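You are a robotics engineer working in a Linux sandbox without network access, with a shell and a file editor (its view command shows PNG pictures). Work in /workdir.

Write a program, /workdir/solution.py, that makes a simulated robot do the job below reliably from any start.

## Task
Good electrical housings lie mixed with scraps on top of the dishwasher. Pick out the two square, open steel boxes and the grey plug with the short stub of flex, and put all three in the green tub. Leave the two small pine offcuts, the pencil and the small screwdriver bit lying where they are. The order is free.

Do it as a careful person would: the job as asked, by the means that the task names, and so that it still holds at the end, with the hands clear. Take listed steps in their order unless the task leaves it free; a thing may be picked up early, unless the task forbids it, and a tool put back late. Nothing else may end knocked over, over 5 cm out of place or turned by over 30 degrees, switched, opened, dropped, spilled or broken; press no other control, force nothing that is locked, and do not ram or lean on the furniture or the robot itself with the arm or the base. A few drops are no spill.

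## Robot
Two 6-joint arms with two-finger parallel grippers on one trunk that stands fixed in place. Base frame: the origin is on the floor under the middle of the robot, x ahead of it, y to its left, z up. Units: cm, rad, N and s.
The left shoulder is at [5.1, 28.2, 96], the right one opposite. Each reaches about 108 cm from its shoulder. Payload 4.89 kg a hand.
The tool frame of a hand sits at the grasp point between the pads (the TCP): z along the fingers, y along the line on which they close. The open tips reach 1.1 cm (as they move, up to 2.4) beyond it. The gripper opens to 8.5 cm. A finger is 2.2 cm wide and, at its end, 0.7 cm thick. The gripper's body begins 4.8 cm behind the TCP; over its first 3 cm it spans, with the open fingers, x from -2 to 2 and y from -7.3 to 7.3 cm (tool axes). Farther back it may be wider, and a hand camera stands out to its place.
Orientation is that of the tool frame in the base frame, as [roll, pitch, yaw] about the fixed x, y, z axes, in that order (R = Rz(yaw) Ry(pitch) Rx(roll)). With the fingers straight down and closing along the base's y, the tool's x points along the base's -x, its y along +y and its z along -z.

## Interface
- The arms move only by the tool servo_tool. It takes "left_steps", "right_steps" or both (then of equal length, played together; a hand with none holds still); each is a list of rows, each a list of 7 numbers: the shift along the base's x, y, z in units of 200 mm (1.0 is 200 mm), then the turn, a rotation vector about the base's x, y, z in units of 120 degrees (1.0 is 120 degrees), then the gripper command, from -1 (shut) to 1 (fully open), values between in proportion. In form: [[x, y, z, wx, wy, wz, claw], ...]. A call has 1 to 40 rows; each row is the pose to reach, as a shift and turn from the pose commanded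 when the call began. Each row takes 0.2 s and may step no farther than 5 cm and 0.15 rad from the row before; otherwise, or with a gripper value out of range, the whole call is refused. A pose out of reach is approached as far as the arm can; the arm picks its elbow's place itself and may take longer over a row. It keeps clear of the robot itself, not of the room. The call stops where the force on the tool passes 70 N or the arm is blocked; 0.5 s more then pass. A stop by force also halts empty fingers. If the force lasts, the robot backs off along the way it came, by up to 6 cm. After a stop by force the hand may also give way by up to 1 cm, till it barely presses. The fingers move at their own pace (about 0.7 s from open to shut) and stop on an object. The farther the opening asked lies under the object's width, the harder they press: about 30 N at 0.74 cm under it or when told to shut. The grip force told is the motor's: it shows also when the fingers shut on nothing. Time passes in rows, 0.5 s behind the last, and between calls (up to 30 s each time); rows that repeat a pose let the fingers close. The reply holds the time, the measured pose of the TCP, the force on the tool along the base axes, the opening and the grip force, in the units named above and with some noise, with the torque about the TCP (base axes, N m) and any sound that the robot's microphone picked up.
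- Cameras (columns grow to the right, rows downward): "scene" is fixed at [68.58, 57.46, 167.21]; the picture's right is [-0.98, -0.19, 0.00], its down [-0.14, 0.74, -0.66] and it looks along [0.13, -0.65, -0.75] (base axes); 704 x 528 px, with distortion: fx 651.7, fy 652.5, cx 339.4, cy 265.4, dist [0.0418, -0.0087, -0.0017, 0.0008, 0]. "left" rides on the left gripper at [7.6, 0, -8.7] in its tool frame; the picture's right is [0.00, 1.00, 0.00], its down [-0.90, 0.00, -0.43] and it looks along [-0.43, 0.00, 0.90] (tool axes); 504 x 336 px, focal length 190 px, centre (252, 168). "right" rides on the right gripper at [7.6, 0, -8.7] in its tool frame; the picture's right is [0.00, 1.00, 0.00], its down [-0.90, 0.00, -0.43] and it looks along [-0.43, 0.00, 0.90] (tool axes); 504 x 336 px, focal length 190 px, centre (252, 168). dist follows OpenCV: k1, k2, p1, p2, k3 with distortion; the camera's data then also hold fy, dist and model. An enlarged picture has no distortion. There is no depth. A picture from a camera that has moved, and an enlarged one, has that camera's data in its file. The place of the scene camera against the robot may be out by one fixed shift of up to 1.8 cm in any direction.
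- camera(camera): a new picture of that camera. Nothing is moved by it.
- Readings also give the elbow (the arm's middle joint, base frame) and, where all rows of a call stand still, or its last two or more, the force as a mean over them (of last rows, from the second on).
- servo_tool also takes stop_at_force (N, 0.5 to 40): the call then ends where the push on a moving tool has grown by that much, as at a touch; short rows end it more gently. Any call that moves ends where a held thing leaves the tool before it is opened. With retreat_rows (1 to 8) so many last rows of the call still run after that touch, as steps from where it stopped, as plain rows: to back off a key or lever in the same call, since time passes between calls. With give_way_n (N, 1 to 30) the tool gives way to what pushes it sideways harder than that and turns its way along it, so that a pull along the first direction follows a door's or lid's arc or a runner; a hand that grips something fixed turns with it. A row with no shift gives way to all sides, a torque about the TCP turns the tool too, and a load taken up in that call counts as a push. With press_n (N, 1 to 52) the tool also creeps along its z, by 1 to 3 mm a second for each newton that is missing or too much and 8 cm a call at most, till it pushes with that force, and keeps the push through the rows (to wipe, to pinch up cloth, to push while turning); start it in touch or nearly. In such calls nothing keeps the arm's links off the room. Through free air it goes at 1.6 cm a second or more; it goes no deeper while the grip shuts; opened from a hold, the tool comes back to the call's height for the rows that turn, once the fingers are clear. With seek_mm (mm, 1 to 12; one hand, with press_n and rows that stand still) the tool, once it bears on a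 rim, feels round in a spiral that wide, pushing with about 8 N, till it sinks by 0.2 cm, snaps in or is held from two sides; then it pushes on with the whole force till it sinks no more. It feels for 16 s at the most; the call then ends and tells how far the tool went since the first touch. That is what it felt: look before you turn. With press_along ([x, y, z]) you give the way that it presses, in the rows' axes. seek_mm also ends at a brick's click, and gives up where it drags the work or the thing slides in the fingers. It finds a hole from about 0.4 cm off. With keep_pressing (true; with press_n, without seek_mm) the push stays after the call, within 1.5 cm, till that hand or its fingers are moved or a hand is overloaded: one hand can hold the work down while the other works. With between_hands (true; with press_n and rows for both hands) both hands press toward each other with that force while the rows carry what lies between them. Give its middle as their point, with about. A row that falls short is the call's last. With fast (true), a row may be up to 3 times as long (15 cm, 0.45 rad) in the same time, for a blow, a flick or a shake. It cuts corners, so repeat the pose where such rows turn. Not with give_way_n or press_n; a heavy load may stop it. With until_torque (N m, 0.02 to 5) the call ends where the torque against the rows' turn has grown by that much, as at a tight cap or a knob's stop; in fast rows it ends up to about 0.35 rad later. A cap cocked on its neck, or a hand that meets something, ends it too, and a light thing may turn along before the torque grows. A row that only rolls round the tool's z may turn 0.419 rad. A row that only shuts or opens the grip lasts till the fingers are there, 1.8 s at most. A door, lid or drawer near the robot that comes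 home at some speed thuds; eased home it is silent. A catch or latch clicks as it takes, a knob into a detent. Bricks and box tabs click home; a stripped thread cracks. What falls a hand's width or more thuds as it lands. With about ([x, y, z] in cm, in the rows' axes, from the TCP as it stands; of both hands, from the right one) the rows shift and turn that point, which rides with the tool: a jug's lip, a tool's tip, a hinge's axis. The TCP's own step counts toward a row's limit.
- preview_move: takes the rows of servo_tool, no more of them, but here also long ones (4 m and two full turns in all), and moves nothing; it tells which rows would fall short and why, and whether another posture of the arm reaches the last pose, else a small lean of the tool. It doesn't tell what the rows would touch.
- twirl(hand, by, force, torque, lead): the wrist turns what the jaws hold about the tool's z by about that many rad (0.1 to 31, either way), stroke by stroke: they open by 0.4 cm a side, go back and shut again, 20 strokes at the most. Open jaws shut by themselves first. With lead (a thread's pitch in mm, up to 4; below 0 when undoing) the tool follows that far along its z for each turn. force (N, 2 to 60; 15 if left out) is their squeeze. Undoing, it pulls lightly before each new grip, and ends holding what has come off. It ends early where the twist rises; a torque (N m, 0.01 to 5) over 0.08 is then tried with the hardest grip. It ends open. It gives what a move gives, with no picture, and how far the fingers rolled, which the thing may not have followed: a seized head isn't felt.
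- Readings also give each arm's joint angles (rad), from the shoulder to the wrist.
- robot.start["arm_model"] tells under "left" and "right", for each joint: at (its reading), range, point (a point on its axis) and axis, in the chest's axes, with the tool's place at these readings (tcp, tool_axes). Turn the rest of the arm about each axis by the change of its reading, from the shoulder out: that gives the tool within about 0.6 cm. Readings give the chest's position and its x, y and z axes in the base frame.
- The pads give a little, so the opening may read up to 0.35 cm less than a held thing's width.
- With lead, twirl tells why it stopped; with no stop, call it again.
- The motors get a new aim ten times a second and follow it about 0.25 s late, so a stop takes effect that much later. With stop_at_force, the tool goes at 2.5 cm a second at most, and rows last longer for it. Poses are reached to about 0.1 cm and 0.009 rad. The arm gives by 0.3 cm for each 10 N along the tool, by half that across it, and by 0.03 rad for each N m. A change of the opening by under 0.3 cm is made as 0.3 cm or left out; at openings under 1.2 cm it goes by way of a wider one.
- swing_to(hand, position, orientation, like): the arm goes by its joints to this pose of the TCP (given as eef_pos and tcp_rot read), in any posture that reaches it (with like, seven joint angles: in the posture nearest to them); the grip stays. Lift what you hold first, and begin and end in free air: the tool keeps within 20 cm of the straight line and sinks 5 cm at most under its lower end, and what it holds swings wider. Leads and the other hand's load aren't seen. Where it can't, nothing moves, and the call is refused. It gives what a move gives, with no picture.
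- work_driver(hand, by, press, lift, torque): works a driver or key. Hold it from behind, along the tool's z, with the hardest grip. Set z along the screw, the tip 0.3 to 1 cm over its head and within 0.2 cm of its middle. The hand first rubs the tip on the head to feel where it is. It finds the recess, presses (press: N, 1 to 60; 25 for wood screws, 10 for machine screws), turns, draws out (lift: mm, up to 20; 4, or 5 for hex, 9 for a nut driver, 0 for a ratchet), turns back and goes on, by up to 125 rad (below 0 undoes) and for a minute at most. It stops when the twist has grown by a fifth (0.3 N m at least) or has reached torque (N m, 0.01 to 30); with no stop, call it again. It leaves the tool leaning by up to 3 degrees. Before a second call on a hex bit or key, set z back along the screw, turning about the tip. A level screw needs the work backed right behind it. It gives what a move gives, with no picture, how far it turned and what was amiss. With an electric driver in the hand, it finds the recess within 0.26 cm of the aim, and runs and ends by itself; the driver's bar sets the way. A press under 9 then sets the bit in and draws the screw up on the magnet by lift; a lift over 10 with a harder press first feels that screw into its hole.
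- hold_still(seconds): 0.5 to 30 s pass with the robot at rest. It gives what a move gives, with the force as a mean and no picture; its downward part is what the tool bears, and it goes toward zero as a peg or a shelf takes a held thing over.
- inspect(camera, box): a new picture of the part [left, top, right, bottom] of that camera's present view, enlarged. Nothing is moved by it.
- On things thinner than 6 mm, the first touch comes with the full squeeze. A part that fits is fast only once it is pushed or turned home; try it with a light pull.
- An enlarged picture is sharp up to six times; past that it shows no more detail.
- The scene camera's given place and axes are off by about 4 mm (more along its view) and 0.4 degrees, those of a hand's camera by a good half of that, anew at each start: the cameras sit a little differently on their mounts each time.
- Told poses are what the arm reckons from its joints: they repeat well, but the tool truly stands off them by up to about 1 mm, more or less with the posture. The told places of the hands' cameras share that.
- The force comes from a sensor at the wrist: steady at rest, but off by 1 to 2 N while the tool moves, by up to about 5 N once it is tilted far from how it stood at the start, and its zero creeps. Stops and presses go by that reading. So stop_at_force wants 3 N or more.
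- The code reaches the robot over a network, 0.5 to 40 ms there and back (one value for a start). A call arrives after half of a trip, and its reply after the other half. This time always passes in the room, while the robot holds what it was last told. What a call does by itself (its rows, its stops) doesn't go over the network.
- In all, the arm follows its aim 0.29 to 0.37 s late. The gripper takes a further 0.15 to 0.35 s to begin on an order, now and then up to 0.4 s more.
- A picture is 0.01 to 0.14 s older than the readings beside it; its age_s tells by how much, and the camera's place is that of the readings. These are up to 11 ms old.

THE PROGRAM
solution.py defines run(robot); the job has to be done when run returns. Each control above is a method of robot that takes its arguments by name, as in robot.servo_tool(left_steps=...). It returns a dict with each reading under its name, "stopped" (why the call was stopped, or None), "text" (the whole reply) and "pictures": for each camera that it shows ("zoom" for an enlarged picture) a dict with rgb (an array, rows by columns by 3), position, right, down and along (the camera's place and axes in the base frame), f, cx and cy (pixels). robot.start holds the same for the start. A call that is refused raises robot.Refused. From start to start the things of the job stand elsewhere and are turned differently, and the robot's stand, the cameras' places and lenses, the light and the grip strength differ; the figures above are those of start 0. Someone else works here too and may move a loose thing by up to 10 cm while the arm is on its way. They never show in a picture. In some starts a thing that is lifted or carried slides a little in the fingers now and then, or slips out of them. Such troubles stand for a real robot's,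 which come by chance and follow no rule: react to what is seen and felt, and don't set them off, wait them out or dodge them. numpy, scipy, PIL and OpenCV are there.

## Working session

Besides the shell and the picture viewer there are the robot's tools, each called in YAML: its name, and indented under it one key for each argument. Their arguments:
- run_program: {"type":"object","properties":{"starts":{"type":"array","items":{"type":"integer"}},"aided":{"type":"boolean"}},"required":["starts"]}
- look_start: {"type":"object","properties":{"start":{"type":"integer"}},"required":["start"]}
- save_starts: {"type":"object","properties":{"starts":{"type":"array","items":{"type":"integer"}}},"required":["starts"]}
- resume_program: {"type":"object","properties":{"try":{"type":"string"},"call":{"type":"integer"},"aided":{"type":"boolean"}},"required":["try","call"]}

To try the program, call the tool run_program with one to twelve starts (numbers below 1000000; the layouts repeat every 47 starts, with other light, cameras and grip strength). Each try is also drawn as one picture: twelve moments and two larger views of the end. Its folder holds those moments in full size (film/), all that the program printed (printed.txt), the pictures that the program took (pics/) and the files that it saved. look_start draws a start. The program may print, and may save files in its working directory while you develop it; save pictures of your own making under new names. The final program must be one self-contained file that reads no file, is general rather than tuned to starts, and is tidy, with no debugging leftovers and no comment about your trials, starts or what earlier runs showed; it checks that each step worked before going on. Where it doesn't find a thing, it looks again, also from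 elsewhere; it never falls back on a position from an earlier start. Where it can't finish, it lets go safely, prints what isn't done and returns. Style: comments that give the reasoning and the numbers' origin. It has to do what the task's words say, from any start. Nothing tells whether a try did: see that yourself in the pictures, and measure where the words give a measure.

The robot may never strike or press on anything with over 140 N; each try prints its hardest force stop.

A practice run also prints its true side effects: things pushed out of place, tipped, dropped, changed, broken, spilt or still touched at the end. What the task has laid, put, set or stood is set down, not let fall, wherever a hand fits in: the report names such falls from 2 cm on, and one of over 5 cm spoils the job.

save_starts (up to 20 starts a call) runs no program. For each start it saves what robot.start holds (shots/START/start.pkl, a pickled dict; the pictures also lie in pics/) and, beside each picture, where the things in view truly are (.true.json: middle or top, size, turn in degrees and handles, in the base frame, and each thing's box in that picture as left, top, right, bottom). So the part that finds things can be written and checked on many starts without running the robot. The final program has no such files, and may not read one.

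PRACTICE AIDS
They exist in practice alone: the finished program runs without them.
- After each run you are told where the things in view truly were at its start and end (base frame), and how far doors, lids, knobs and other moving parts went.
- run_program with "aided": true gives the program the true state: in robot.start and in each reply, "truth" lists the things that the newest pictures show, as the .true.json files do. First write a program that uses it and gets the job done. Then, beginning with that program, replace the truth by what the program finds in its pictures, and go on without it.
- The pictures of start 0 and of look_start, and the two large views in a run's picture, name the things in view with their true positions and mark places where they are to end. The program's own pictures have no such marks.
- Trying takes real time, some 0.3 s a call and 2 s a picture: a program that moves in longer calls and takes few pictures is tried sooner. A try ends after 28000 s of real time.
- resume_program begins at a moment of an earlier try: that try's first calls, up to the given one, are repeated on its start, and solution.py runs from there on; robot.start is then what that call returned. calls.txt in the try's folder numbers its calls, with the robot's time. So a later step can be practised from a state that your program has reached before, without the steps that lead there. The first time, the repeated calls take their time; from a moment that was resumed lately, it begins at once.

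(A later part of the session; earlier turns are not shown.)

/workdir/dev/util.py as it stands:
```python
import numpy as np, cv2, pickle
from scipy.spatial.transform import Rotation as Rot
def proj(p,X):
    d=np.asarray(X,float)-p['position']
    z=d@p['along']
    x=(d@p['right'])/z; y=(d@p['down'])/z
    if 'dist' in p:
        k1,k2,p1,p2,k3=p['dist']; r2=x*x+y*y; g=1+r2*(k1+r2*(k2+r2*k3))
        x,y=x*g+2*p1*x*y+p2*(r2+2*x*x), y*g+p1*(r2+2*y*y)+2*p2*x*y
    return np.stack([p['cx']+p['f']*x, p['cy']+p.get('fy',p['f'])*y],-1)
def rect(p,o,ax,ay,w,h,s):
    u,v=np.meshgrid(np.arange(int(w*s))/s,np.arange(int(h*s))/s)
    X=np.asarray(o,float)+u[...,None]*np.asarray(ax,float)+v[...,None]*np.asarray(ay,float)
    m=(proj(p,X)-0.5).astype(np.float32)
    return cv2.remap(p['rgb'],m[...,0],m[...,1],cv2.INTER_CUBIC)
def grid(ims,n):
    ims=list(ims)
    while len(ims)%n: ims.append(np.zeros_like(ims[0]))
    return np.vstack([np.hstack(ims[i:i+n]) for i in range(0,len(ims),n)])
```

View /workdir/runs/034_start36/film.png

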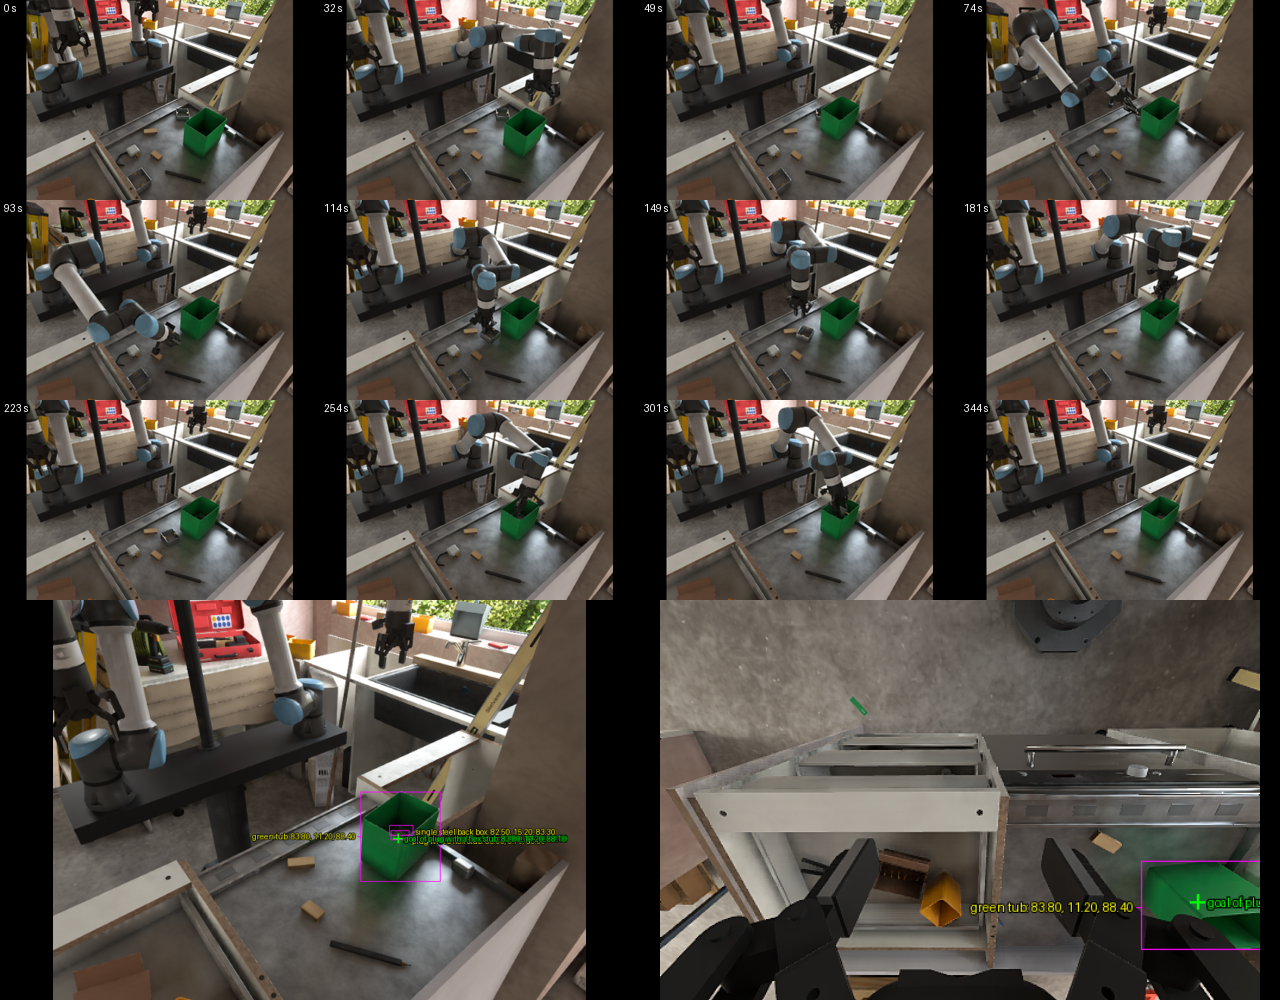

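View /workdir/runs/034_start30/film.png

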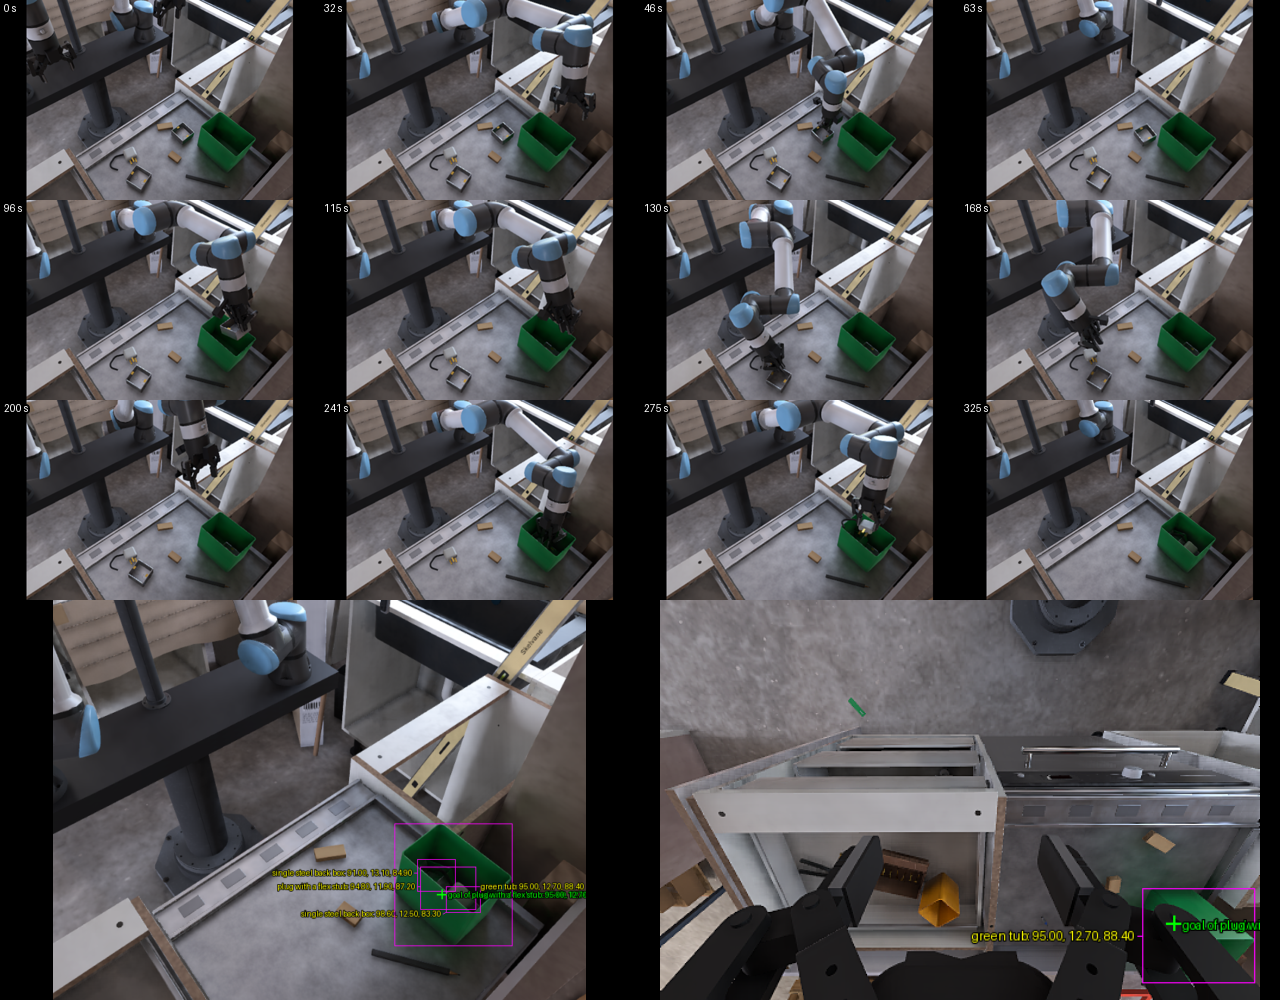

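View /workdir/runs/034_start39/film.png

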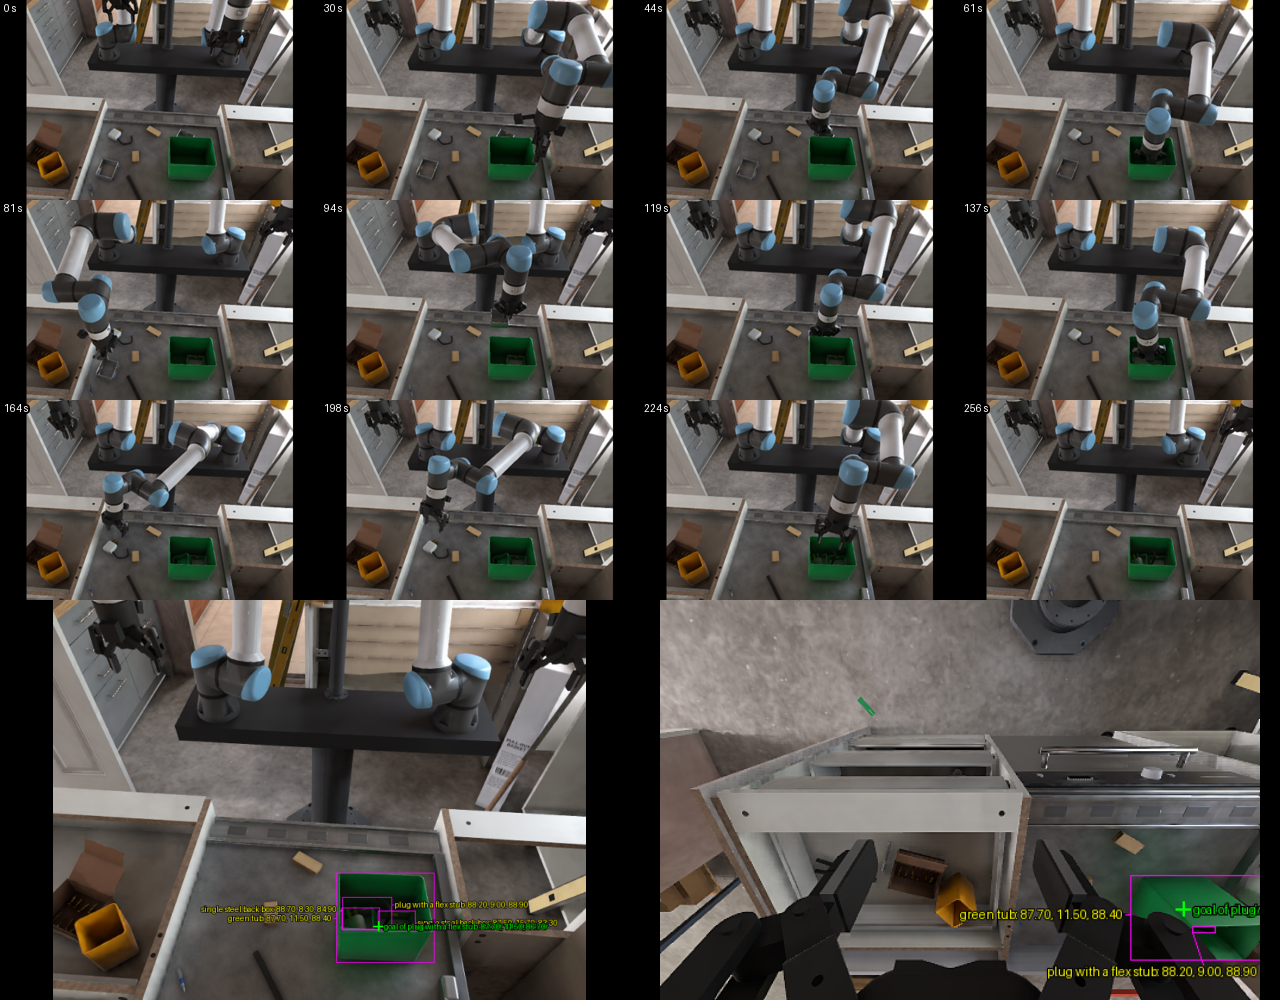

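```bash
cd /workdir; cat dev/g.py; ls runs/034_start36 runs/034_start36/pics | head -60; cut -c1-170 runs/034_start36/calls.txt | head -70
```

```text
import sys; sys.path.insert(0,'/workdir/dev')
import cv2,glob
from util import grid
d=glob.glob(f'/workdir/runs/{sys.argv[1]}*')[0]
fs=sorted(glob.glob(d+'/pics/*_zoom.png')+[f for f in glob.glob(d+'/pics/*_left.png')+glob.glob(d+'/pics/*_right.png') if '000_' not in f])
if len(sys.argv)>2: fs=[f for n in sys.argv[2:] for f in fs if int(f.split('/')[-1][:3])==int(n)]
ims=[]
for f in fs:
    im=cv2.imread(f); cv2.putText(im,f.split('/')[-1][:3],(4,16),0,.6,(0,255,255),2); ims.append(im)
g=grid(ims,3 if len(ims)<=9 else 5)
if g.shape[1]>1600: g=cv2.resize(g,None,fx=1600/g.shape[1],fy=1600/g.shape[1],interpolation=cv2.INTER_AREA)
cv2.imwrite('/workdir/dev/v.png',g)
runs/034_start36:
calls.txt
film
film.png
pics
printed.txt
solution.py

runs/034_start36/pics:
000_left.json
000_left.png
000_right.json
000_right.png
000_scene.json
000_scene.png
004_zoom.json
004_zoom.png
006_zoom.json
006_zoom.png
010_zoom.json
010_zoom.png
012_zoom.json
012_zoom.png
015_zoom.json
015_zoom.png
018_zoom.json
018_zoom.png
022_zoom.json
022_zoom.png
024_zoom.json
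024_zoom.png
028_zoom.json
028_zoom.png
030_zoom.json
030_zoom.png
034_zoom.json
034_zoom.png
040_right.json
040_right.png
051_zoom.json
051_zoom.png
056_left.json
056_left.png
063_zoom.json
063_zoom.png
065_zoom.json
065_zoom.png
069_zoom.json
069_zoom.png
071_zoom.json
071_zoom.png
074_zoom.json
074_zoom.png
078_left.json
078_left.png
082_left.json
082_left.png
091_zoom.json
091_zoom.png
095_zoom.json
1 2.8 s servo_tool
2 5.2 s servo_tool
3 5.2 s inspect
4 7.1 s servo_tool
5 7.1 s inspect
6 10.8 s servo_tool
7 13.7 s servo_tool
8 13.7 s inspect
9 15.6 s servo_tool
10 15.6 s inspect
11 31.5 s servo_tool
12 31.6 s inspect
13 36.8 s servo_tool
14 36.8 s inspect
15 40.6 s servo_tool
16 43.5 s servo_tool
17 43.5 s inspect
18 45.4 s servo_tool
19 45.4 s inspect
20 49.1 s servo_tool
21 52.0 s servo_tool
22 52.0 s inspect
23 53.9 s servo_tool
24 53.9 s inspect
25 68.0 s servo_tool
26 72.3 s servo_tool
27 72.3 s inspect
28 73.9 s servo_tool
29 77.1 s servo_tool
30 79.0 s servo_tool
31 79.0 s camera
32 80.9 s servo_tool
33 86.6 s servo_tool
34 91.0 s servo_tool
35 92.7 s servo_tool
36 94.7 s servo_tool
37 100.7 s servo_tool
38 105.1 s servo_tool
39 105.1 s inspect
40 106.7 s servo_tool
41 110.2 s servo_tool
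42 112.0 s servo_tool
43 112.0 s camera
44 114.0 s servo_tool
45 115.8 s servo_tool
46 120.1 s servo_tool
47 123.2 s servo_tool
48 123.2 s inspect
49 125.1 s servo_tool
50 125.1 s inspect
51 128.8 s servo_tool
52 131.9 s servo_tool
53 131.9 s inspect
54 133.8 s servo_tool
55 133.8 s inspect
56 148.9 s servo_tool
57 148.9 s inspect
58 150.5 s servo_tool
59 153.7 s servo_tool
60 155.6 s servo_tool
61 155.6 s camera
62 157.5 s servo_tool
63 162.4 s servo_tool
64 162.4 s camera
65 168.1 s servo_tool
66 173.7 s servo_tool
67 175.0 s servo_tool
68 176.6 s servo_tool
69 180.9 s servo_tool
70 184.4 s servo_tool
```

```bash
cd /workdir; OMP_NUM_THREADS=1 python dev/g.py 034_start36 12 15 18 28 34 40 56 82 91; cp dev/v.png dev/v36.png; ls runs/034_start39/pics | grep png | tr '\n' ' '; OMP_NUM_THREADS=1 python dev/g.py 034_start39; cp dev/v.png dev/v39.png
```

```text
000_left.png 000_right.png 000_scene.png 003_zoom.png 006_zoom.png 010_zoom.png 012_zoom.png 015_zoom.png 018_zoom.png 023_left.png 027_left.png 037_zoom.png 041_zoom.png 047_right.png 059_zoom.png 064_left.png 068_left.png 077_zoom.png 080_zoom.png 090_zoom.png 092_zoom.png 095_zoom.png 098_zoom.png 101_zoom.png 105_left.png 109_left.png 116_zoom.png 119_zoom.png 122_zoom.png 125_zoom.png 127_zoom.png 
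```

View /workdir/dev/v36.png

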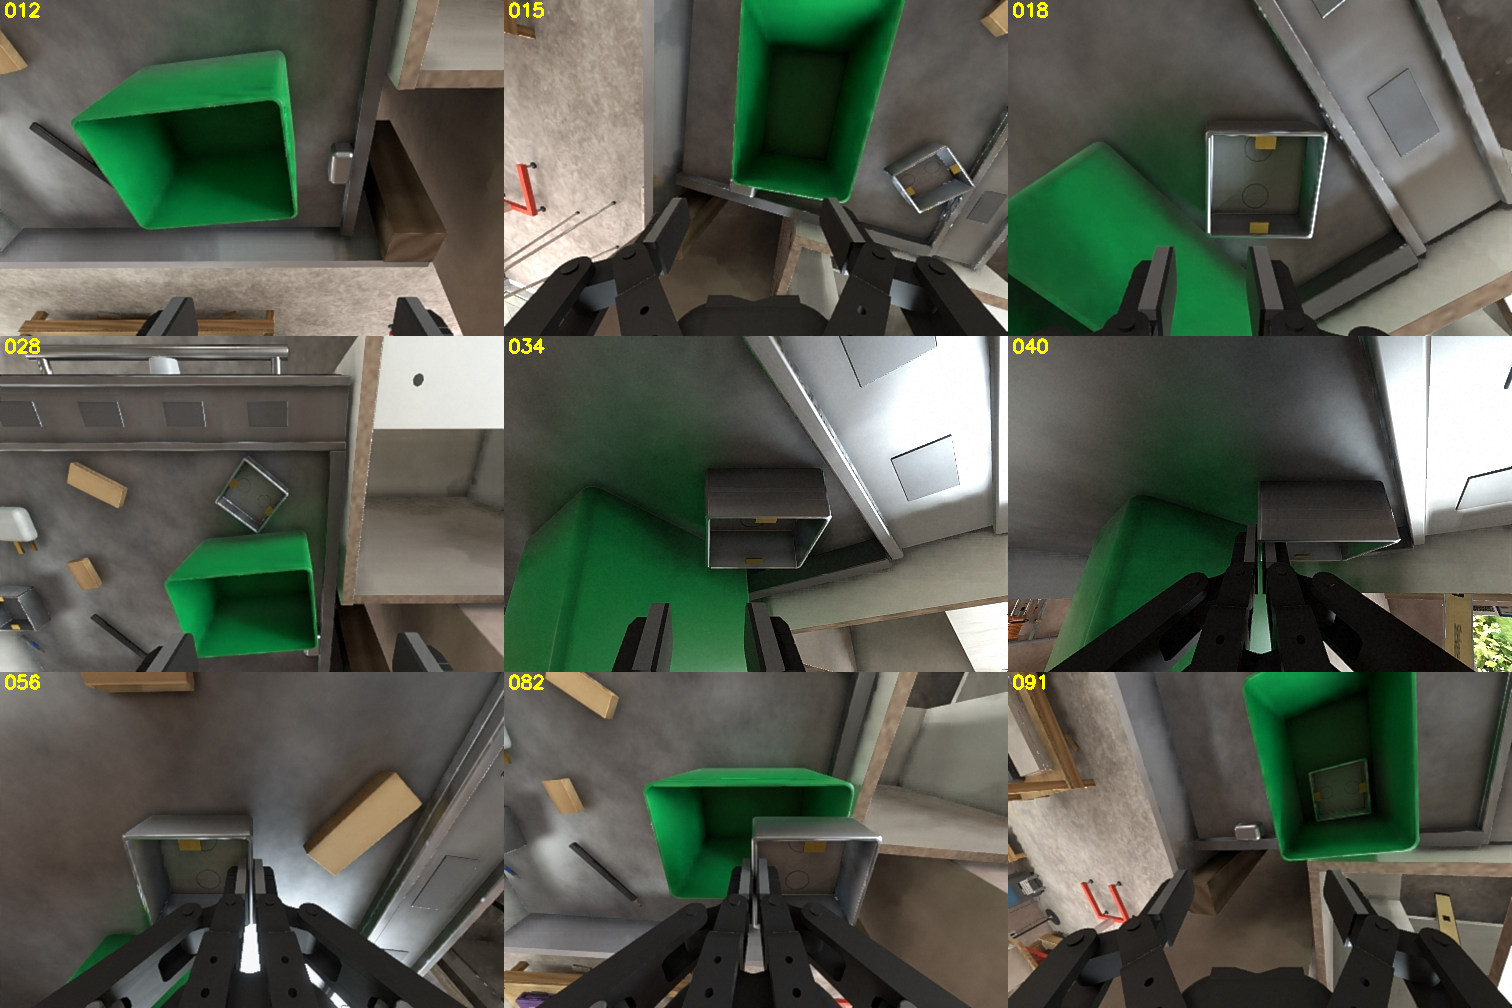

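View /workdir/dev/v39.png

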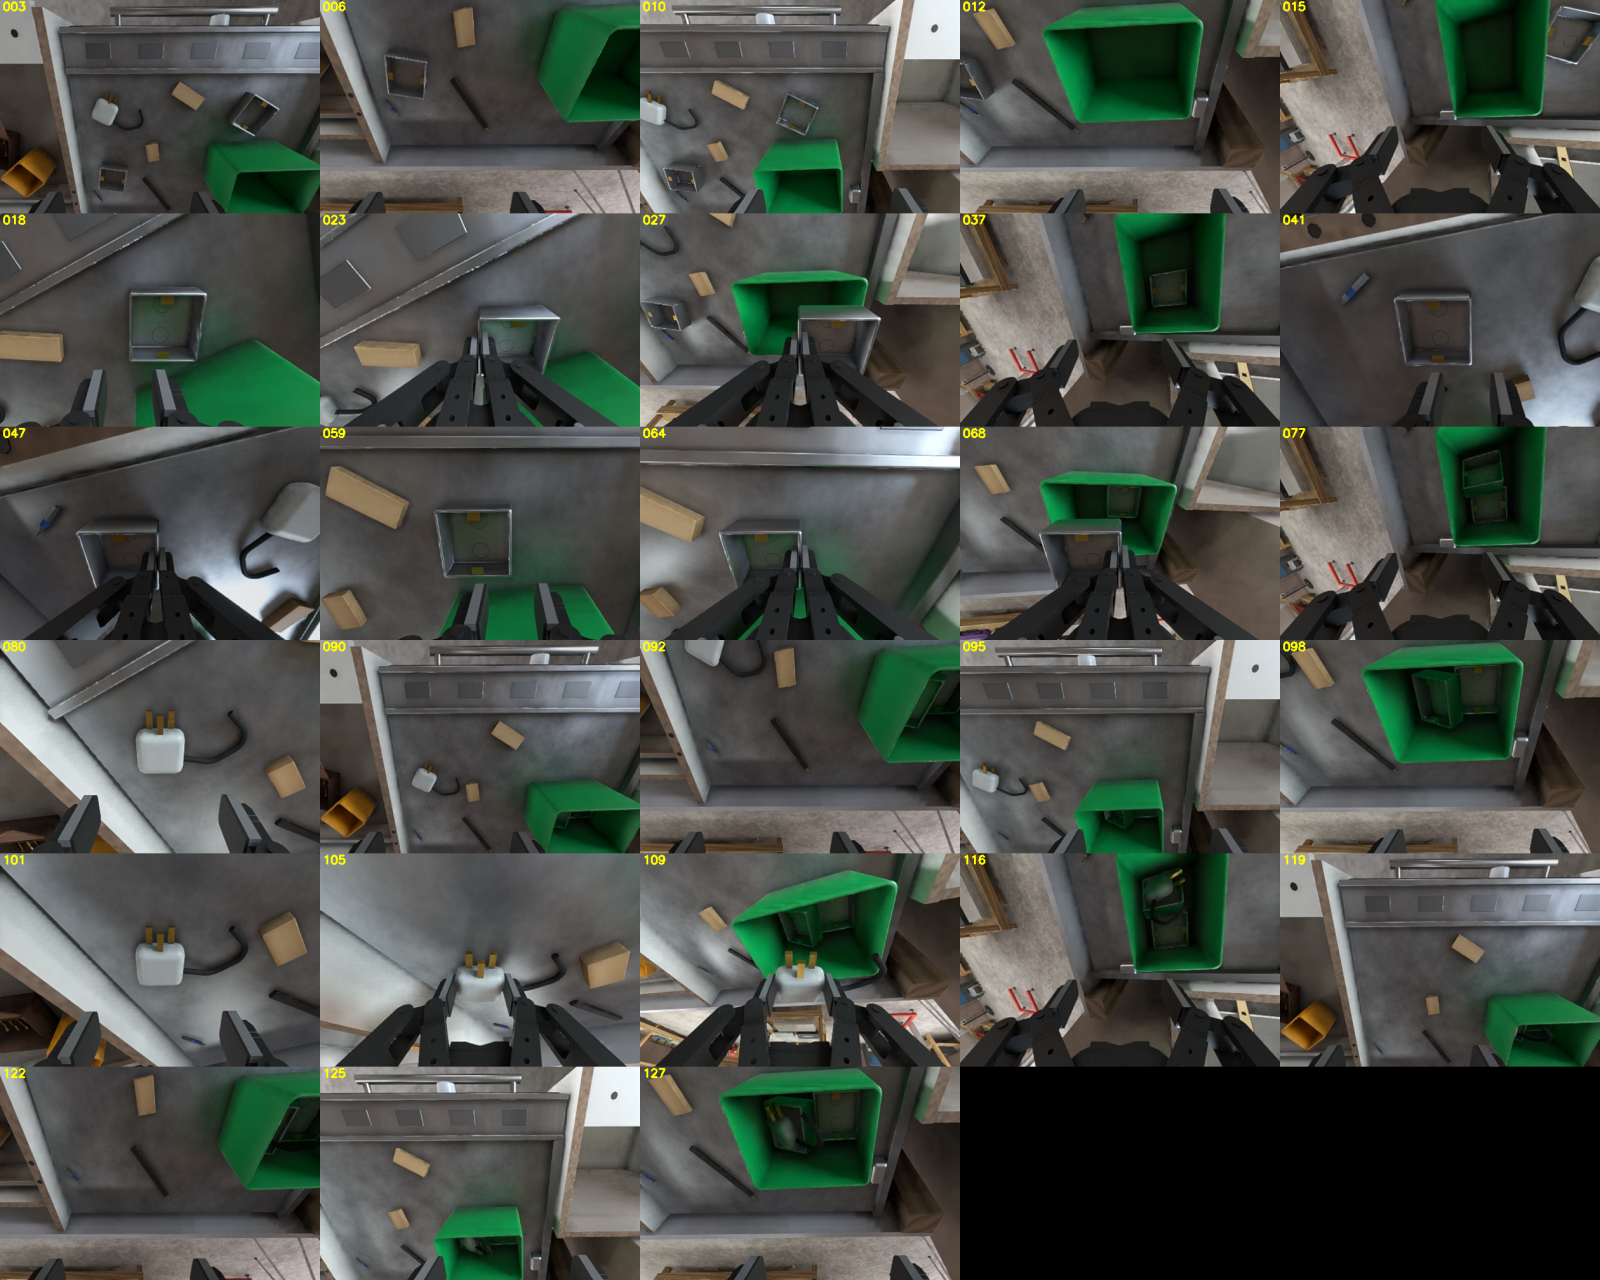

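run_program:
  starts: [40,41,42,43,44,45,46]

```text
start 40: the program ran to its end; ended at 486 s after 194 calls; force stops 0; side effects: none; picture: runs/035_start40/film.png
truly, at the start (base frame, cm): single steel back box middle [85.1, 14.8, 82.9], turned -121.0 degrees; green tub middle [106.9, 12.2, 88.4], turned 9.0 degrees; single steel back box middle [102.5, -13.5, 82.9], turned -102.0 degrees; plug with a flex stub middle [78.7, -23.0, 82.4], turned -176.0 degrees
truly, at the end (base frame, cm): single steel back box middle [110.0, 12.6, 83.3], turned 123.0 degrees; green tub middle [106.9, 12.1, 88.4], turned 9.0 degrees; single steel back box middle [110.6, -10.6, 82.9], turned -100.0 degrees; plug with a flex stub middle [102.1, 10.9, 87.6], turned 92.0 degrees
truly, parts that move: built-in dishwasher program dial turns from 0 (shut) to 240 (open) degrees: 0 at the start, 0 to 0 on the way, 0 at the end; top peninsula drawer slides from 0 (shut) to 400 (open) mm: 0 at the start, 0 to 0 on the way, 0 at the end; built-in dishwasher door turns from 0 (shut) to 88 (open) degrees: -0 at the start, -0 to -0 on the way, -0 at the end
The box is in the tub.
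Looking again, as the fingers did not close on the box as planned.
Looking again, as no hand can grip the box.
Looking again, as no hand can grip the box.
The plug is in the tub.
Looking again, as no hand can grip the box.
Looking again, as no hand can grip the box.
Looking again, as no hand can grip the box.
Looking again, as no hand can grip the box.
Looking again, as no hand can grip the box.
Looking again, as no hand can grip the box.
Looking again, as no hand can grip the box.
Looking again, as no hand can grip the box.
Looking again, as no hand can grip the box.
Looking again, as no hand can grip the box.
Not done. Not known to be in the tub: box.

start 41: the program ran to its end; ended at 329 s after 126 calls; force stops 0; side effects: none; picture: runs/035_start41/film.png
truly, at the start (base frame, cm): single steel back box middle [79.4, 10.9, 82.9], turned 150.0 degrees; green tub middle [100.5, 19.3, 88.4], turned -11.0 degrees; single steel back box middle [99.5, -14.8, 82.9], turned 171.0 degrees; plug with a flex stub middle [75.7, -19.0, 82.4], turned 108.0 degrees
truly, at the end (base frame, cm): single steel back box middle [104.4, 19.0, 83.3], turned 79.0 degrees; green tub middle [100.4, 19.3, 88.4], turned -11.0 degrees; single steel back box middle [96.8, 20.2, 83.3], turned -98.0 degrees; plug with a flex stub middle [101.6, 19.2, 86.5], turned -95.0 degrees
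truly, parts that move: built-in dishwasher program dial turns from 0 (shut) to 240 (open) degrees: 0 at the start, 0 to 0 on the way, 0 at the end; built-in dishwasher start button slides from 0 (shut) to 2 (open) mm: -0 at the start, -0 to -0 on the way, -0 at the end; built-in dishwasher door turns from 0 (shut) to 88 (open) degrees: -0 at the start, -0 to -0 on the way, -0 at the end; top peninsula drawer slides from 0 (shut) to 400 (open) mm: 0 at the start, 0 to 0 on the way, 0 at the end
Looking again, as the box slipped from the left hand.
The box is in the tub.
Looking again, as the box slipped from the left hand.
The box is in the tub.
The plug is in the tub.
Both boxes and the plug are in the tub.

start 42: the program ran to its end; ended at 248 s after 98 calls; force stops 0; side effects: none; picture: runs/035_start42/film.png
truly, at the start (base frame, cm): single steel back box middle [71.5, 15.6, 82.9], turned 1.0 degrees; green tub middle [88.3, 15.5, 88.4], turned -21.0 degrees; single steel back box middle [86.4, -2.7, 82.9], turned -3.0 degrees; plug with a flex stub middle [76.2, -22.6, 82.4], turned 163.0 degrees
truly, at the end (base frame, cm): single steel back box middle [89.6, 9.8, 83.3], turned 67.0 degrees; green tub middle [92.7, 9.0, 88.4], turned -22.0 degrees; single steel back box middle [89.6, 10.7, 86.8], turned 62.0 degrees; plug with a flex stub middle [94.4, 10.4, 86.4], turned -127.0 degrees
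truly, parts that move: built-in dishwasher program dial turns from 0 (shut) to 240 (open) degrees: 0 at the start, 0 to 0 on the way, 0 at the end; built-in dishwasher door turns from 0 (shut) to 88 (open) degrees: -0 at the start, -0 to -0 on the way, -0 at the end; top peninsula drawer slides from 0 (shut) to 400 (open) mm: 0 at the start, 0 to 0 on the way, 0 at the end
Looking again, as the tub seems to have been moved.
The box is in the tub.
The box is in the tub.
The plug is in the tub.
Both boxes and the plug are in the tub.

start 43: the program ran to its end; ended at 254 s after 93 calls; force stops 0; side effects: none; picture: runs/035_start43/film.png
truly, at the start (base frame, cm): single steel back box middle [80.1, 9.8, 82.9], turned -163.0 degrees; green tub middle [95.0, 11.3, 88.4], turned 0.0 degrees; single steel back box middle [88.4, -19.8, 82.9], turned -27.0 degrees; plug with a flex stub middle [74.3, -20.3, 82.4], turned -111.0 degrees
truly, at the end (base frame, cm): single steel back box middle [92.4, 11.2, 83.3], turned 90.0 degrees; green tub middle [95.0, 11.3, 88.4], turned 0.0 degrees; single steel back box middle [91.2, 11.6, 86.8], turned -87.0 degrees; plug with a flex stub middle [96.5, 11.2, 87.3], turned -97.0 degrees
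truly, parts that move: built-in dishwasher program dial turns from 0 (shut) to 240 (open) degrees: 0 at the start, 0 to 0 on the way, 0 at the end; built-in dishwasher door turns from 0 (shut) to 88 (open) degrees: -0 at the start, -0 to -0 on the way, -0 at the end
The box is in the tub.
The box is in the tub.
The plug is in the tub.
Both boxes and the plug are in the tub.

start 44: the program ran to its end; ended at 306 s after 117 calls; force stops 0; side effects: none; picture: runs/035_start44/film.png
truly, at the start (base frame, cm): single steel back box middle [87.5, 5.0, 82.9], turned -37.0 degrees; green tub middle [102.4, 6.7, 88.4], turned 73.0 degrees; single steel back box middle [87.1, -26.2, 82.9], turned 56.0 degrees; plug with a flex stub middle [75.4, -22.6, 82.4], turned -169.0 degrees
truly, at the end (base frame, cm): single steel back box middle [100.4, -1.5, 83.3], turned -18.0 degrees; green tub middle [100.2, 1.6, 88.4], turned 73.0 degrees; single steel back box middle [103.0, 4.9, 85.0], turned 162.0 degrees; plug with a flex stub middle [101.4, 1.1, 86.6], turned 140.0 degrees
truly, parts that move: built-in dishwasher program dial turns from 0 (shut) to 240 (open) degrees: 0 at the start, 0 to 0 on the way, 0 at the end; top peninsula drawer slides from 0 (shut) to 400 (open) mm: 0 at the start, 0 to 0 on the way, 0 at the end
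Looking again, as the tub seems to have been moved.
The box is in the tub.
The box is in the tub.
The plug is in the tub.
Both boxes and the plug are in the tub.

start 45: the program ran to its end; ended at 258 s after 99 calls; force stops 0; side effects: none; picture: runs/035_start45/film.png
truly, at the start (base frame, cm): single steel back box middle [78.7, 16.1, 82.9], turned -64.0 degrees; green tub middle [98.1, 16.7, 88.4], turned -43.0 degrees; single steel back box middle [84.6, -19.7, 82.9], turned 110.0 degrees; plug with a flex stub middle [71.7, -17.4, 82.4], turned 175.0 degrees
truly, at the end (base frame, cm): single steel back box middle [96.3, 15.2, 83.3], turned -133.0 degrees; green tub middle [92.9, 17.8, 88.4], turned -43.0 degrees; single steel back box middle [89.9, 20.0, 83.3], turned -134.0 degrees; plug with a flex stub middle [94.0, 18.4, 87.6], turned -146.0 degrees
truly, parts that move: built-in dishwasher program dial turns from 0 (shut) to 240 (open) degrees: 0 at the start, 0 to 0 on the way, 0 at the end; built-in dishwasher door turns from 0 (shut) to 88 (open) degrees: -0 at the start, -0 to -0 on the way, -0 at the end; top peninsula drawer slides from 0 (shut) to 400 (open) mm: 0 at the start, 0 to 0 on the way, 0 at the end
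Looking again, as the tub seems to have been moved.
The box is in the tub.
The box is in the tub.
The plug is in the tub.
Both boxes and the plug are in the tub.

start 46: the program ran to its end; ended at 196 s after 74 calls; force stops 0; side effects: none; picture: runs/035_start46/film.png
truly, at the start (base frame, cm): single steel back box middle [72.2, 25.2, 82.9], turned 95.0 degrees; green tub middle [90.3, 19.2, 88.4], turned -27.0 degrees; single steel back box middle [87.8, -16.6, 82.9], turned -36.0 degrees; plug with a flex stub middle [74.5, -17.5, 82.4], turned 8.0 degrees
truly, at the end (base frame, cm): single steel back box middle [86.8, 20.2, 83.3], turned 63.0 degrees; green tub middle [90.3, 19.2, 88.4], turned -27.0 degrees; single steel back box middle [87.7, 21.1, 86.8], turned 63.0 degrees; plug with a flex stub middle [90.8, 18.7, 91.4], turned 48.0 degrees
truly, parts that move: built-in dishwasher program dial turns from 0 (shut) to 240 (open) degrees: 0 at the start, 0 to 0 on the way, 0 at the end
The box is in the tub.
The box is in the tub.
The plug is in the tub.
Both boxes and the plug are in the tub.
```

View /workdir/runs/035_start40/film.png

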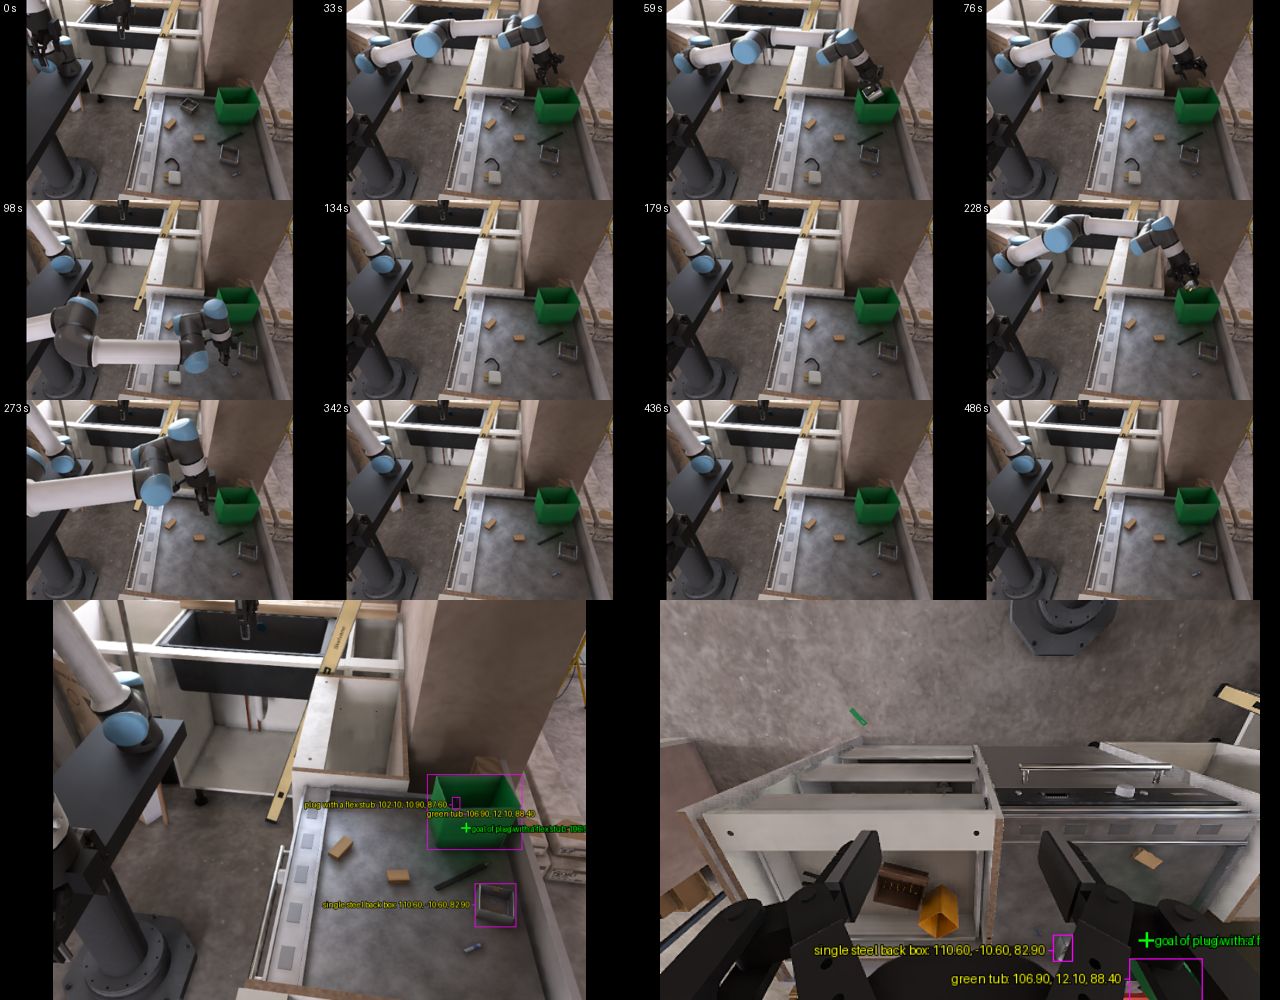

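```bash
cd /workdir; ls runs/035_start40/pics | grep png | tr '\n' ' '; cat runs/035_start40/calls.txt | sed -n 25,70p | tr '\n' ';'; ls dev; cat dev/dry.py; cat dev/p1.py; cat dev/build.sh
```

```text
000_left.png 000_right.png 000_scene.png 003_zoom.png 006_zoom.png 010_zoom.png 012_zoom.png 015_zoom.png 018_zoom.png 023_left.png 028_left.png 040_zoom.png 044_zoom.png 053_zoom.png 056_zoom.png 060_zoom.png 062_zoom.png 066_zoom.png 068_zoom.png 072_zoom.png 074_zoom.png 078_zoom.png 080_zoom.png 084_zoom.png 086_zoom.png 090_zoom.png 095_right.png 105_zoom.png 109_left.png 114_left.png 116_zoom.png 128_zoom.png 131_zoom.png 134_zoom.png 137_zoom.png 139_zoom.png 143_zoom.png 145_zoom.png 148_zoom.png 150_zoom.png 154_zoom.png 156_zoom.png 159_zoom.png 161_zoom.png 165_zoom.png 167_zoom.png 170_zoom.png 172_zoom.png 176_zoom.png 178_zoom.png 181_zoom.png 183_zoom.png 187_zoom.png 189_zoom.png 192_zoom.png 194_zoom.png 198_zoom.png 200_zoom.png 203_zoom.png 205_zoom.png 209_zoom.png 211_zoom.png 214_zoom.png 216_zoom.png 220_zoom.png 222_zoom.png 225_zoom.png 227_zoom.png 25 65.7 s servo_tool;26 67.4 s servo_tool;27 70.2 s servo_tool;28 75.9 s servo_tool;29 79.4 s servo_tool;30 79.4 s inspect;31 86.1 s servo_tool;32 90.2 s servo_tool;33 90.2 s inspect;34 91.8 s servo_tool;35 95.0 s servo_tool;36 96.7 s servo_tool;37 98.3 s servo_tool;38 100.4 s servo_tool;39 103.0 s servo_tool;40 103.0 s inspect;41 104.9 s servo_tool;42 105.0 s inspect;43 108.8 s servo_tool;44 111.7 s servo_tool;45 111.7 s inspect;46 113.5 s servo_tool;47 113.6 s inspect;48 125.0 s servo_tool;49 128.1 s servo_tool;50 128.1 s inspect;51 130.0 s servo_tool;52 130.0 s inspect;53 133.7 s servo_tool;54 136.5 s servo_tool;55 136.6 s inspect;56 138.5 s servo_tool;57 138.5 s inspect;58 150.7 s servo_tool;59 153.6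 s servo_tool;60 153.6 s inspect;61 155.5 s servo_tool;62 155.5 s inspect;63 159.2 s servo_tool;64 162.1 s servo_tool;65 162.1 s inspect;66 164.0 s servo_tool;67 164.0 s inspect;68 178.7 s servo_tool;69 182.0 s servo_tool;70 182.0 s inspect;base.py
base2.py
bays.pkl
build.sh
d1.txt
d2.txt
data.py
dry.py
final_a.py
final_b.py
g.py
h1.py
h2.py
lay.py
m0.png
m1.png
m1.py
m2.png
m2.py
m3.png
m3.py
m4.png
mc.py
mc2.py
mis0.pkl
mis1.pkl
moved.py
p1.py
q1.py
q10.py
q11.py
q2.py
q3.py
q4.py
q5.py
q6.py
q7.py
q8.py
q9.py
s1.txt
s2.txt
sol.py
study.py
study2.py
t1.py
t2.py
t3.py
t4.py
t5.py
t6.py
tubs0.pkl
tubs1.pkl
util.py
v.png
v36.png
v39.png
w.png
x1.py
x2.py
x3.py
x4.py
# kinematic dry run of the planner, with perception replaced by the truth
import sol,io,contextlib,traceback
from p1 import *
bays=pickle.load(open('/workdir/dev/bays.pkl','rb'))
class Robot:
    class Refused(Exception): pass
    def __init__(s):
        s.T={a:pose(50,-25*INWARD[a],118)@FINGERS_DOWN for a in BASE}; s.w={a:8.5 for a in BASE}; s.start=s.state(); s.rows=0; s.job=None; s.hits=[]
    def state(s):
        d={'stopped':None}
        for a in BASE: d.update({a+'_eef_pos':s.T[a][:3,3].tolist(),a+'_tcp_rot':Rotation.from_matrix(s.T[a][:3,:3]).as_euler('xyz').tolist(),a+'_width':s.w[a],a+'_finger_force':0,a+'_wrist_force':0})
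        return d
    def servo_tool(s,left_steps=None,right_steps=None,stop_at_force=None):
        a='left' if left_steps else 'right'; rows=np.array(left_steps or right_steps); T0=s.T[a]; prev=T0
        h=[h for h in s.job.hands if h.arm==a][0]
        s.w[a]=max((rows[-1,6]+1)/2*8.5,s.cur.width if rows[-1,6]<-.99 else 0)
        for r in rows:
            T=np.eye(4); T[:3,:3]=Rotation.from_rotvec(np.radians(r[3:6]*120)).as_matrix()@T0[:3,:3]; T[:3,3]=T0[:3,3]+20*r[:3]
            d,an=gap(T,prev)
            if d>5 or an>8.59: raise s.Refused(f'{d} {an}')
            sp,tw,j=posture(a,T)
            if sp<-.7 or abs(tw)>172: s.hits.append(('reach',round(float(sp),1),round(float(tw))))
            l=s.room.lift(T,hand_points(round(s.w[a],1))); w=s.room.wrist_lift(j)
            if l>.05 or 1<w<50: s.hits.append(('hit',round(float(l),1),round(float(w),1),np.round(T[:3,3]).tolist()))
            prev=T
        s.T[a]=prev; s.rows+=len(rows)+3; return s.state()
def dry(bay,tub,things,verbose=False):
    R=Robot(); J=Job(R); R.job=J; R.room=Room(furniture(bay)+tub_solids(tub),.1); log=[]; inside=[]
    def survey():
        for hand in J.hands:
            hand.opening=8.5
            for x,y,z,lean in SURVEY_PLACES: J.travel(hand,pose(x,-INWARD[hand.arm]*y,z,ry=-lean)@FINGERS_DOWN)
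        if J.bay is None: J.things=things
        J.bay,J.tub,J.surveyed=bay,tub,True
    J.survey=survey; J.locate_tub=lambda v,a:True
    sol.Hand.look=lambda s,box=None:None
    sol.tub_misfit=lambda v,t:0; sol.lies_elsewhere=lambda v,t:False; sol.find_again=lambda v,k,f:Thing(k,f,1)
    sol.tub_contents=lambda v,t:(np.zeros(1),list(inside))
    pick=J.pick
    def p(hand,thing,grip): R.cur=grip; log.append(f'{hand.arm[0]}{grip.cost:.1f}'); return pick(hand,thing,grip)
    J.pick=p; put=J.put_in_tub
    def q(hand,goal):
        k=hand.kind; T=np.linalg.inv(tub)@goal@np.linalg.inv(hand.grip.tool); m=apply(T,[k.parts[0].mean(0)])[0]
        low=apply(T,np.vstack(k.parts))[:,2].min()-.4
        put(hand,goal); log.append(f'[{k.name[0]} {low:.1f}]')
        inside.append(apply(pose(m[0],m[1],.4,rz=np.degrees(np.arctan2(T[1,0],T[0,0]))),k.parts[0]))
    J.put_in_tub=q
    with contextlib.redirect_stdout(sys.stdout if verbose else io.StringIO()):
        for _ in range(30):
            try:
                if J.step(): break
            except Setback as e:
                if verbose: traceback.print_exc()
                log.append(f'<{e}>'); J.setbacks+=1; J.surveyed=False
                if J.setbacks>=int(2+5*(len(J.things)>1)): break
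        J.withdraw()
    return J.missing,' '.join(log),R.hits[:3],R.rows
def make(s,seed=None):
    tr=layout(s); bay=bays[s]; tub=tr['tub'][0]; things=[Thing(KINDS[n][0],f,1) for n in ('box','plug') for f in tr[n]]
    if seed is not None:
        rng=np.random.default_rng(seed)
        def jig(T):
            r,a=10*rng.random()**.5,rng.uniform(0,2*np.pi); return pose(r*np.cos(a),r*np.sin(a))@T@pose(rz=rng.uniform(0,360))
        F=furniture(bay); R=Room(F,.5)
        while 1:
            t=jig(tub)
            if R.lift(t,tub_corners())<=.01 and np.hypot(*(t[:2,3]-BASE['left']))<107: tub=t; break
        F=F+[apply(tub,tub_corners())]
        for th in things:
            R=Room(F,.3)
            while 1:
                t=jig(th.pose)
                if R.lift(t,np.vstack(th.kind.parts))<=.01: th.pose=t; break
            F=F+th.solids
    return bay,tub,things
if __name__=='__main__':
    for a in sys.argv[1:]:
        s,*seed=map(int,a.rstrip('v').split(':')); t0=time.time()
        bay,tub,things=make(s,*seed); where=' '.join(f'{t.pose[0,3]:.0f},{t.pose[1,3]:.0f}' for t in things)
        m,log,hits,rows=dry(bay,tub,things,a[-1]=='v')
        print('FAIL' if m else 'ok  ',a,f'tub {tub[0,3]:.0f},{tub[1,3]:.0f}',where if m else '',log,hits or '',f'{time.time()-t0:.0f}s',flush=True)
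from data import *
import json
def layout(s):
    d={}
    for f in glob.glob(f'/workdir/shots/{s}/pics/*.true.json'):
        for t in json.load(open(f))['things']: d[(t['name'],tuple(t['centre']))]=t
    return truths([{'truth':list(d.values())}])
def desc(tool,grip,tub,kind):
    T=np.linalg.inv(tub)@tool@np.linalg.inv(grip.tool); c=apply(T,[kind.parts[0].mean(0)])[0]
    sp,tw,_=posture('left',tool)
    return f'xy {c[0]:+.1f},{c[1]:+.1f} h {c[2]-.4-kind.parts[0][:,2].mean():.1f} tilt {np.degrees(np.arccos(T[2,2])):.0f} yaw {np.degrees(np.arctan2(T[1,0],T[0,0])):.0f} lean {np.degrees(np.arccos(-tool[2,2])):.0f} tw {tw:.0f}',T
if __name__=='__main__':
  for s in map(int,sys.argv[1:]):
    tr=layout(s); tub=tr['tub'][0]; sol=tub_solids(tub)+(furniture(tr['bay'][0]) if tr['bay'] else [])
    print(s,np.round(tub[:2,3]),f'r {np.linalg.norm(tub[:2,3]-BASE["left"]):.0f} yaw {np.degrees(np.arctan2(tub[1,0],tub[0,0])):.0f}',len(tr['bay']))
    for name,keep in (('box',7.8),('box',0),('plug',0)):
        k=KINDS[name][0]; res=[]
        t0=time.time()
        for g in [g for g in k.grips if g.cost==0][:2]:
            tool=lowest_release('left',k,g,tub,Room(sol,.6),keep); c=apply(tool@np.linalg.inv(g.tool),[k.parts[0].mean(0)])[0,2]-83.35; res.append((c,tool,g))
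        c,tool,g=min(res,key=lambda r:r[0]); d,T=desc(tool,g,tub,k)
        print('   ',name,' '.join(f'{r[0]:.1f}' for r in res),d,f'{(time.time()-t0)/2:.1f}s',flush=True)
        m=apply(T,[k.parts[0].mean(0)])[0]
        sol=sol+[apply(tub@pose(m[0],m[1],.4,rz=np.degrees(np.arctan2(T[1,0],T[0,0]))),k.parts[0])]
cd /workdir; cat src/*.py > dev/sol.py
if [ "$1" = final ]; then grep -v '# DEBUG$' dev/sol.py > solution.py
else sed '/# DEBUG$/s/print(/dbg(/' dev/sol.py > solution.py; cat >> solution.py <<'F'


import builtins
def dbg(*a):
    with open("debug.txt", "a") as f: builtins.print(*a, file=f)
def print(*a):
    dbg(*a)
    if not str(a[0]).startswith("The "): builtins.print(*a)
F
fi
```

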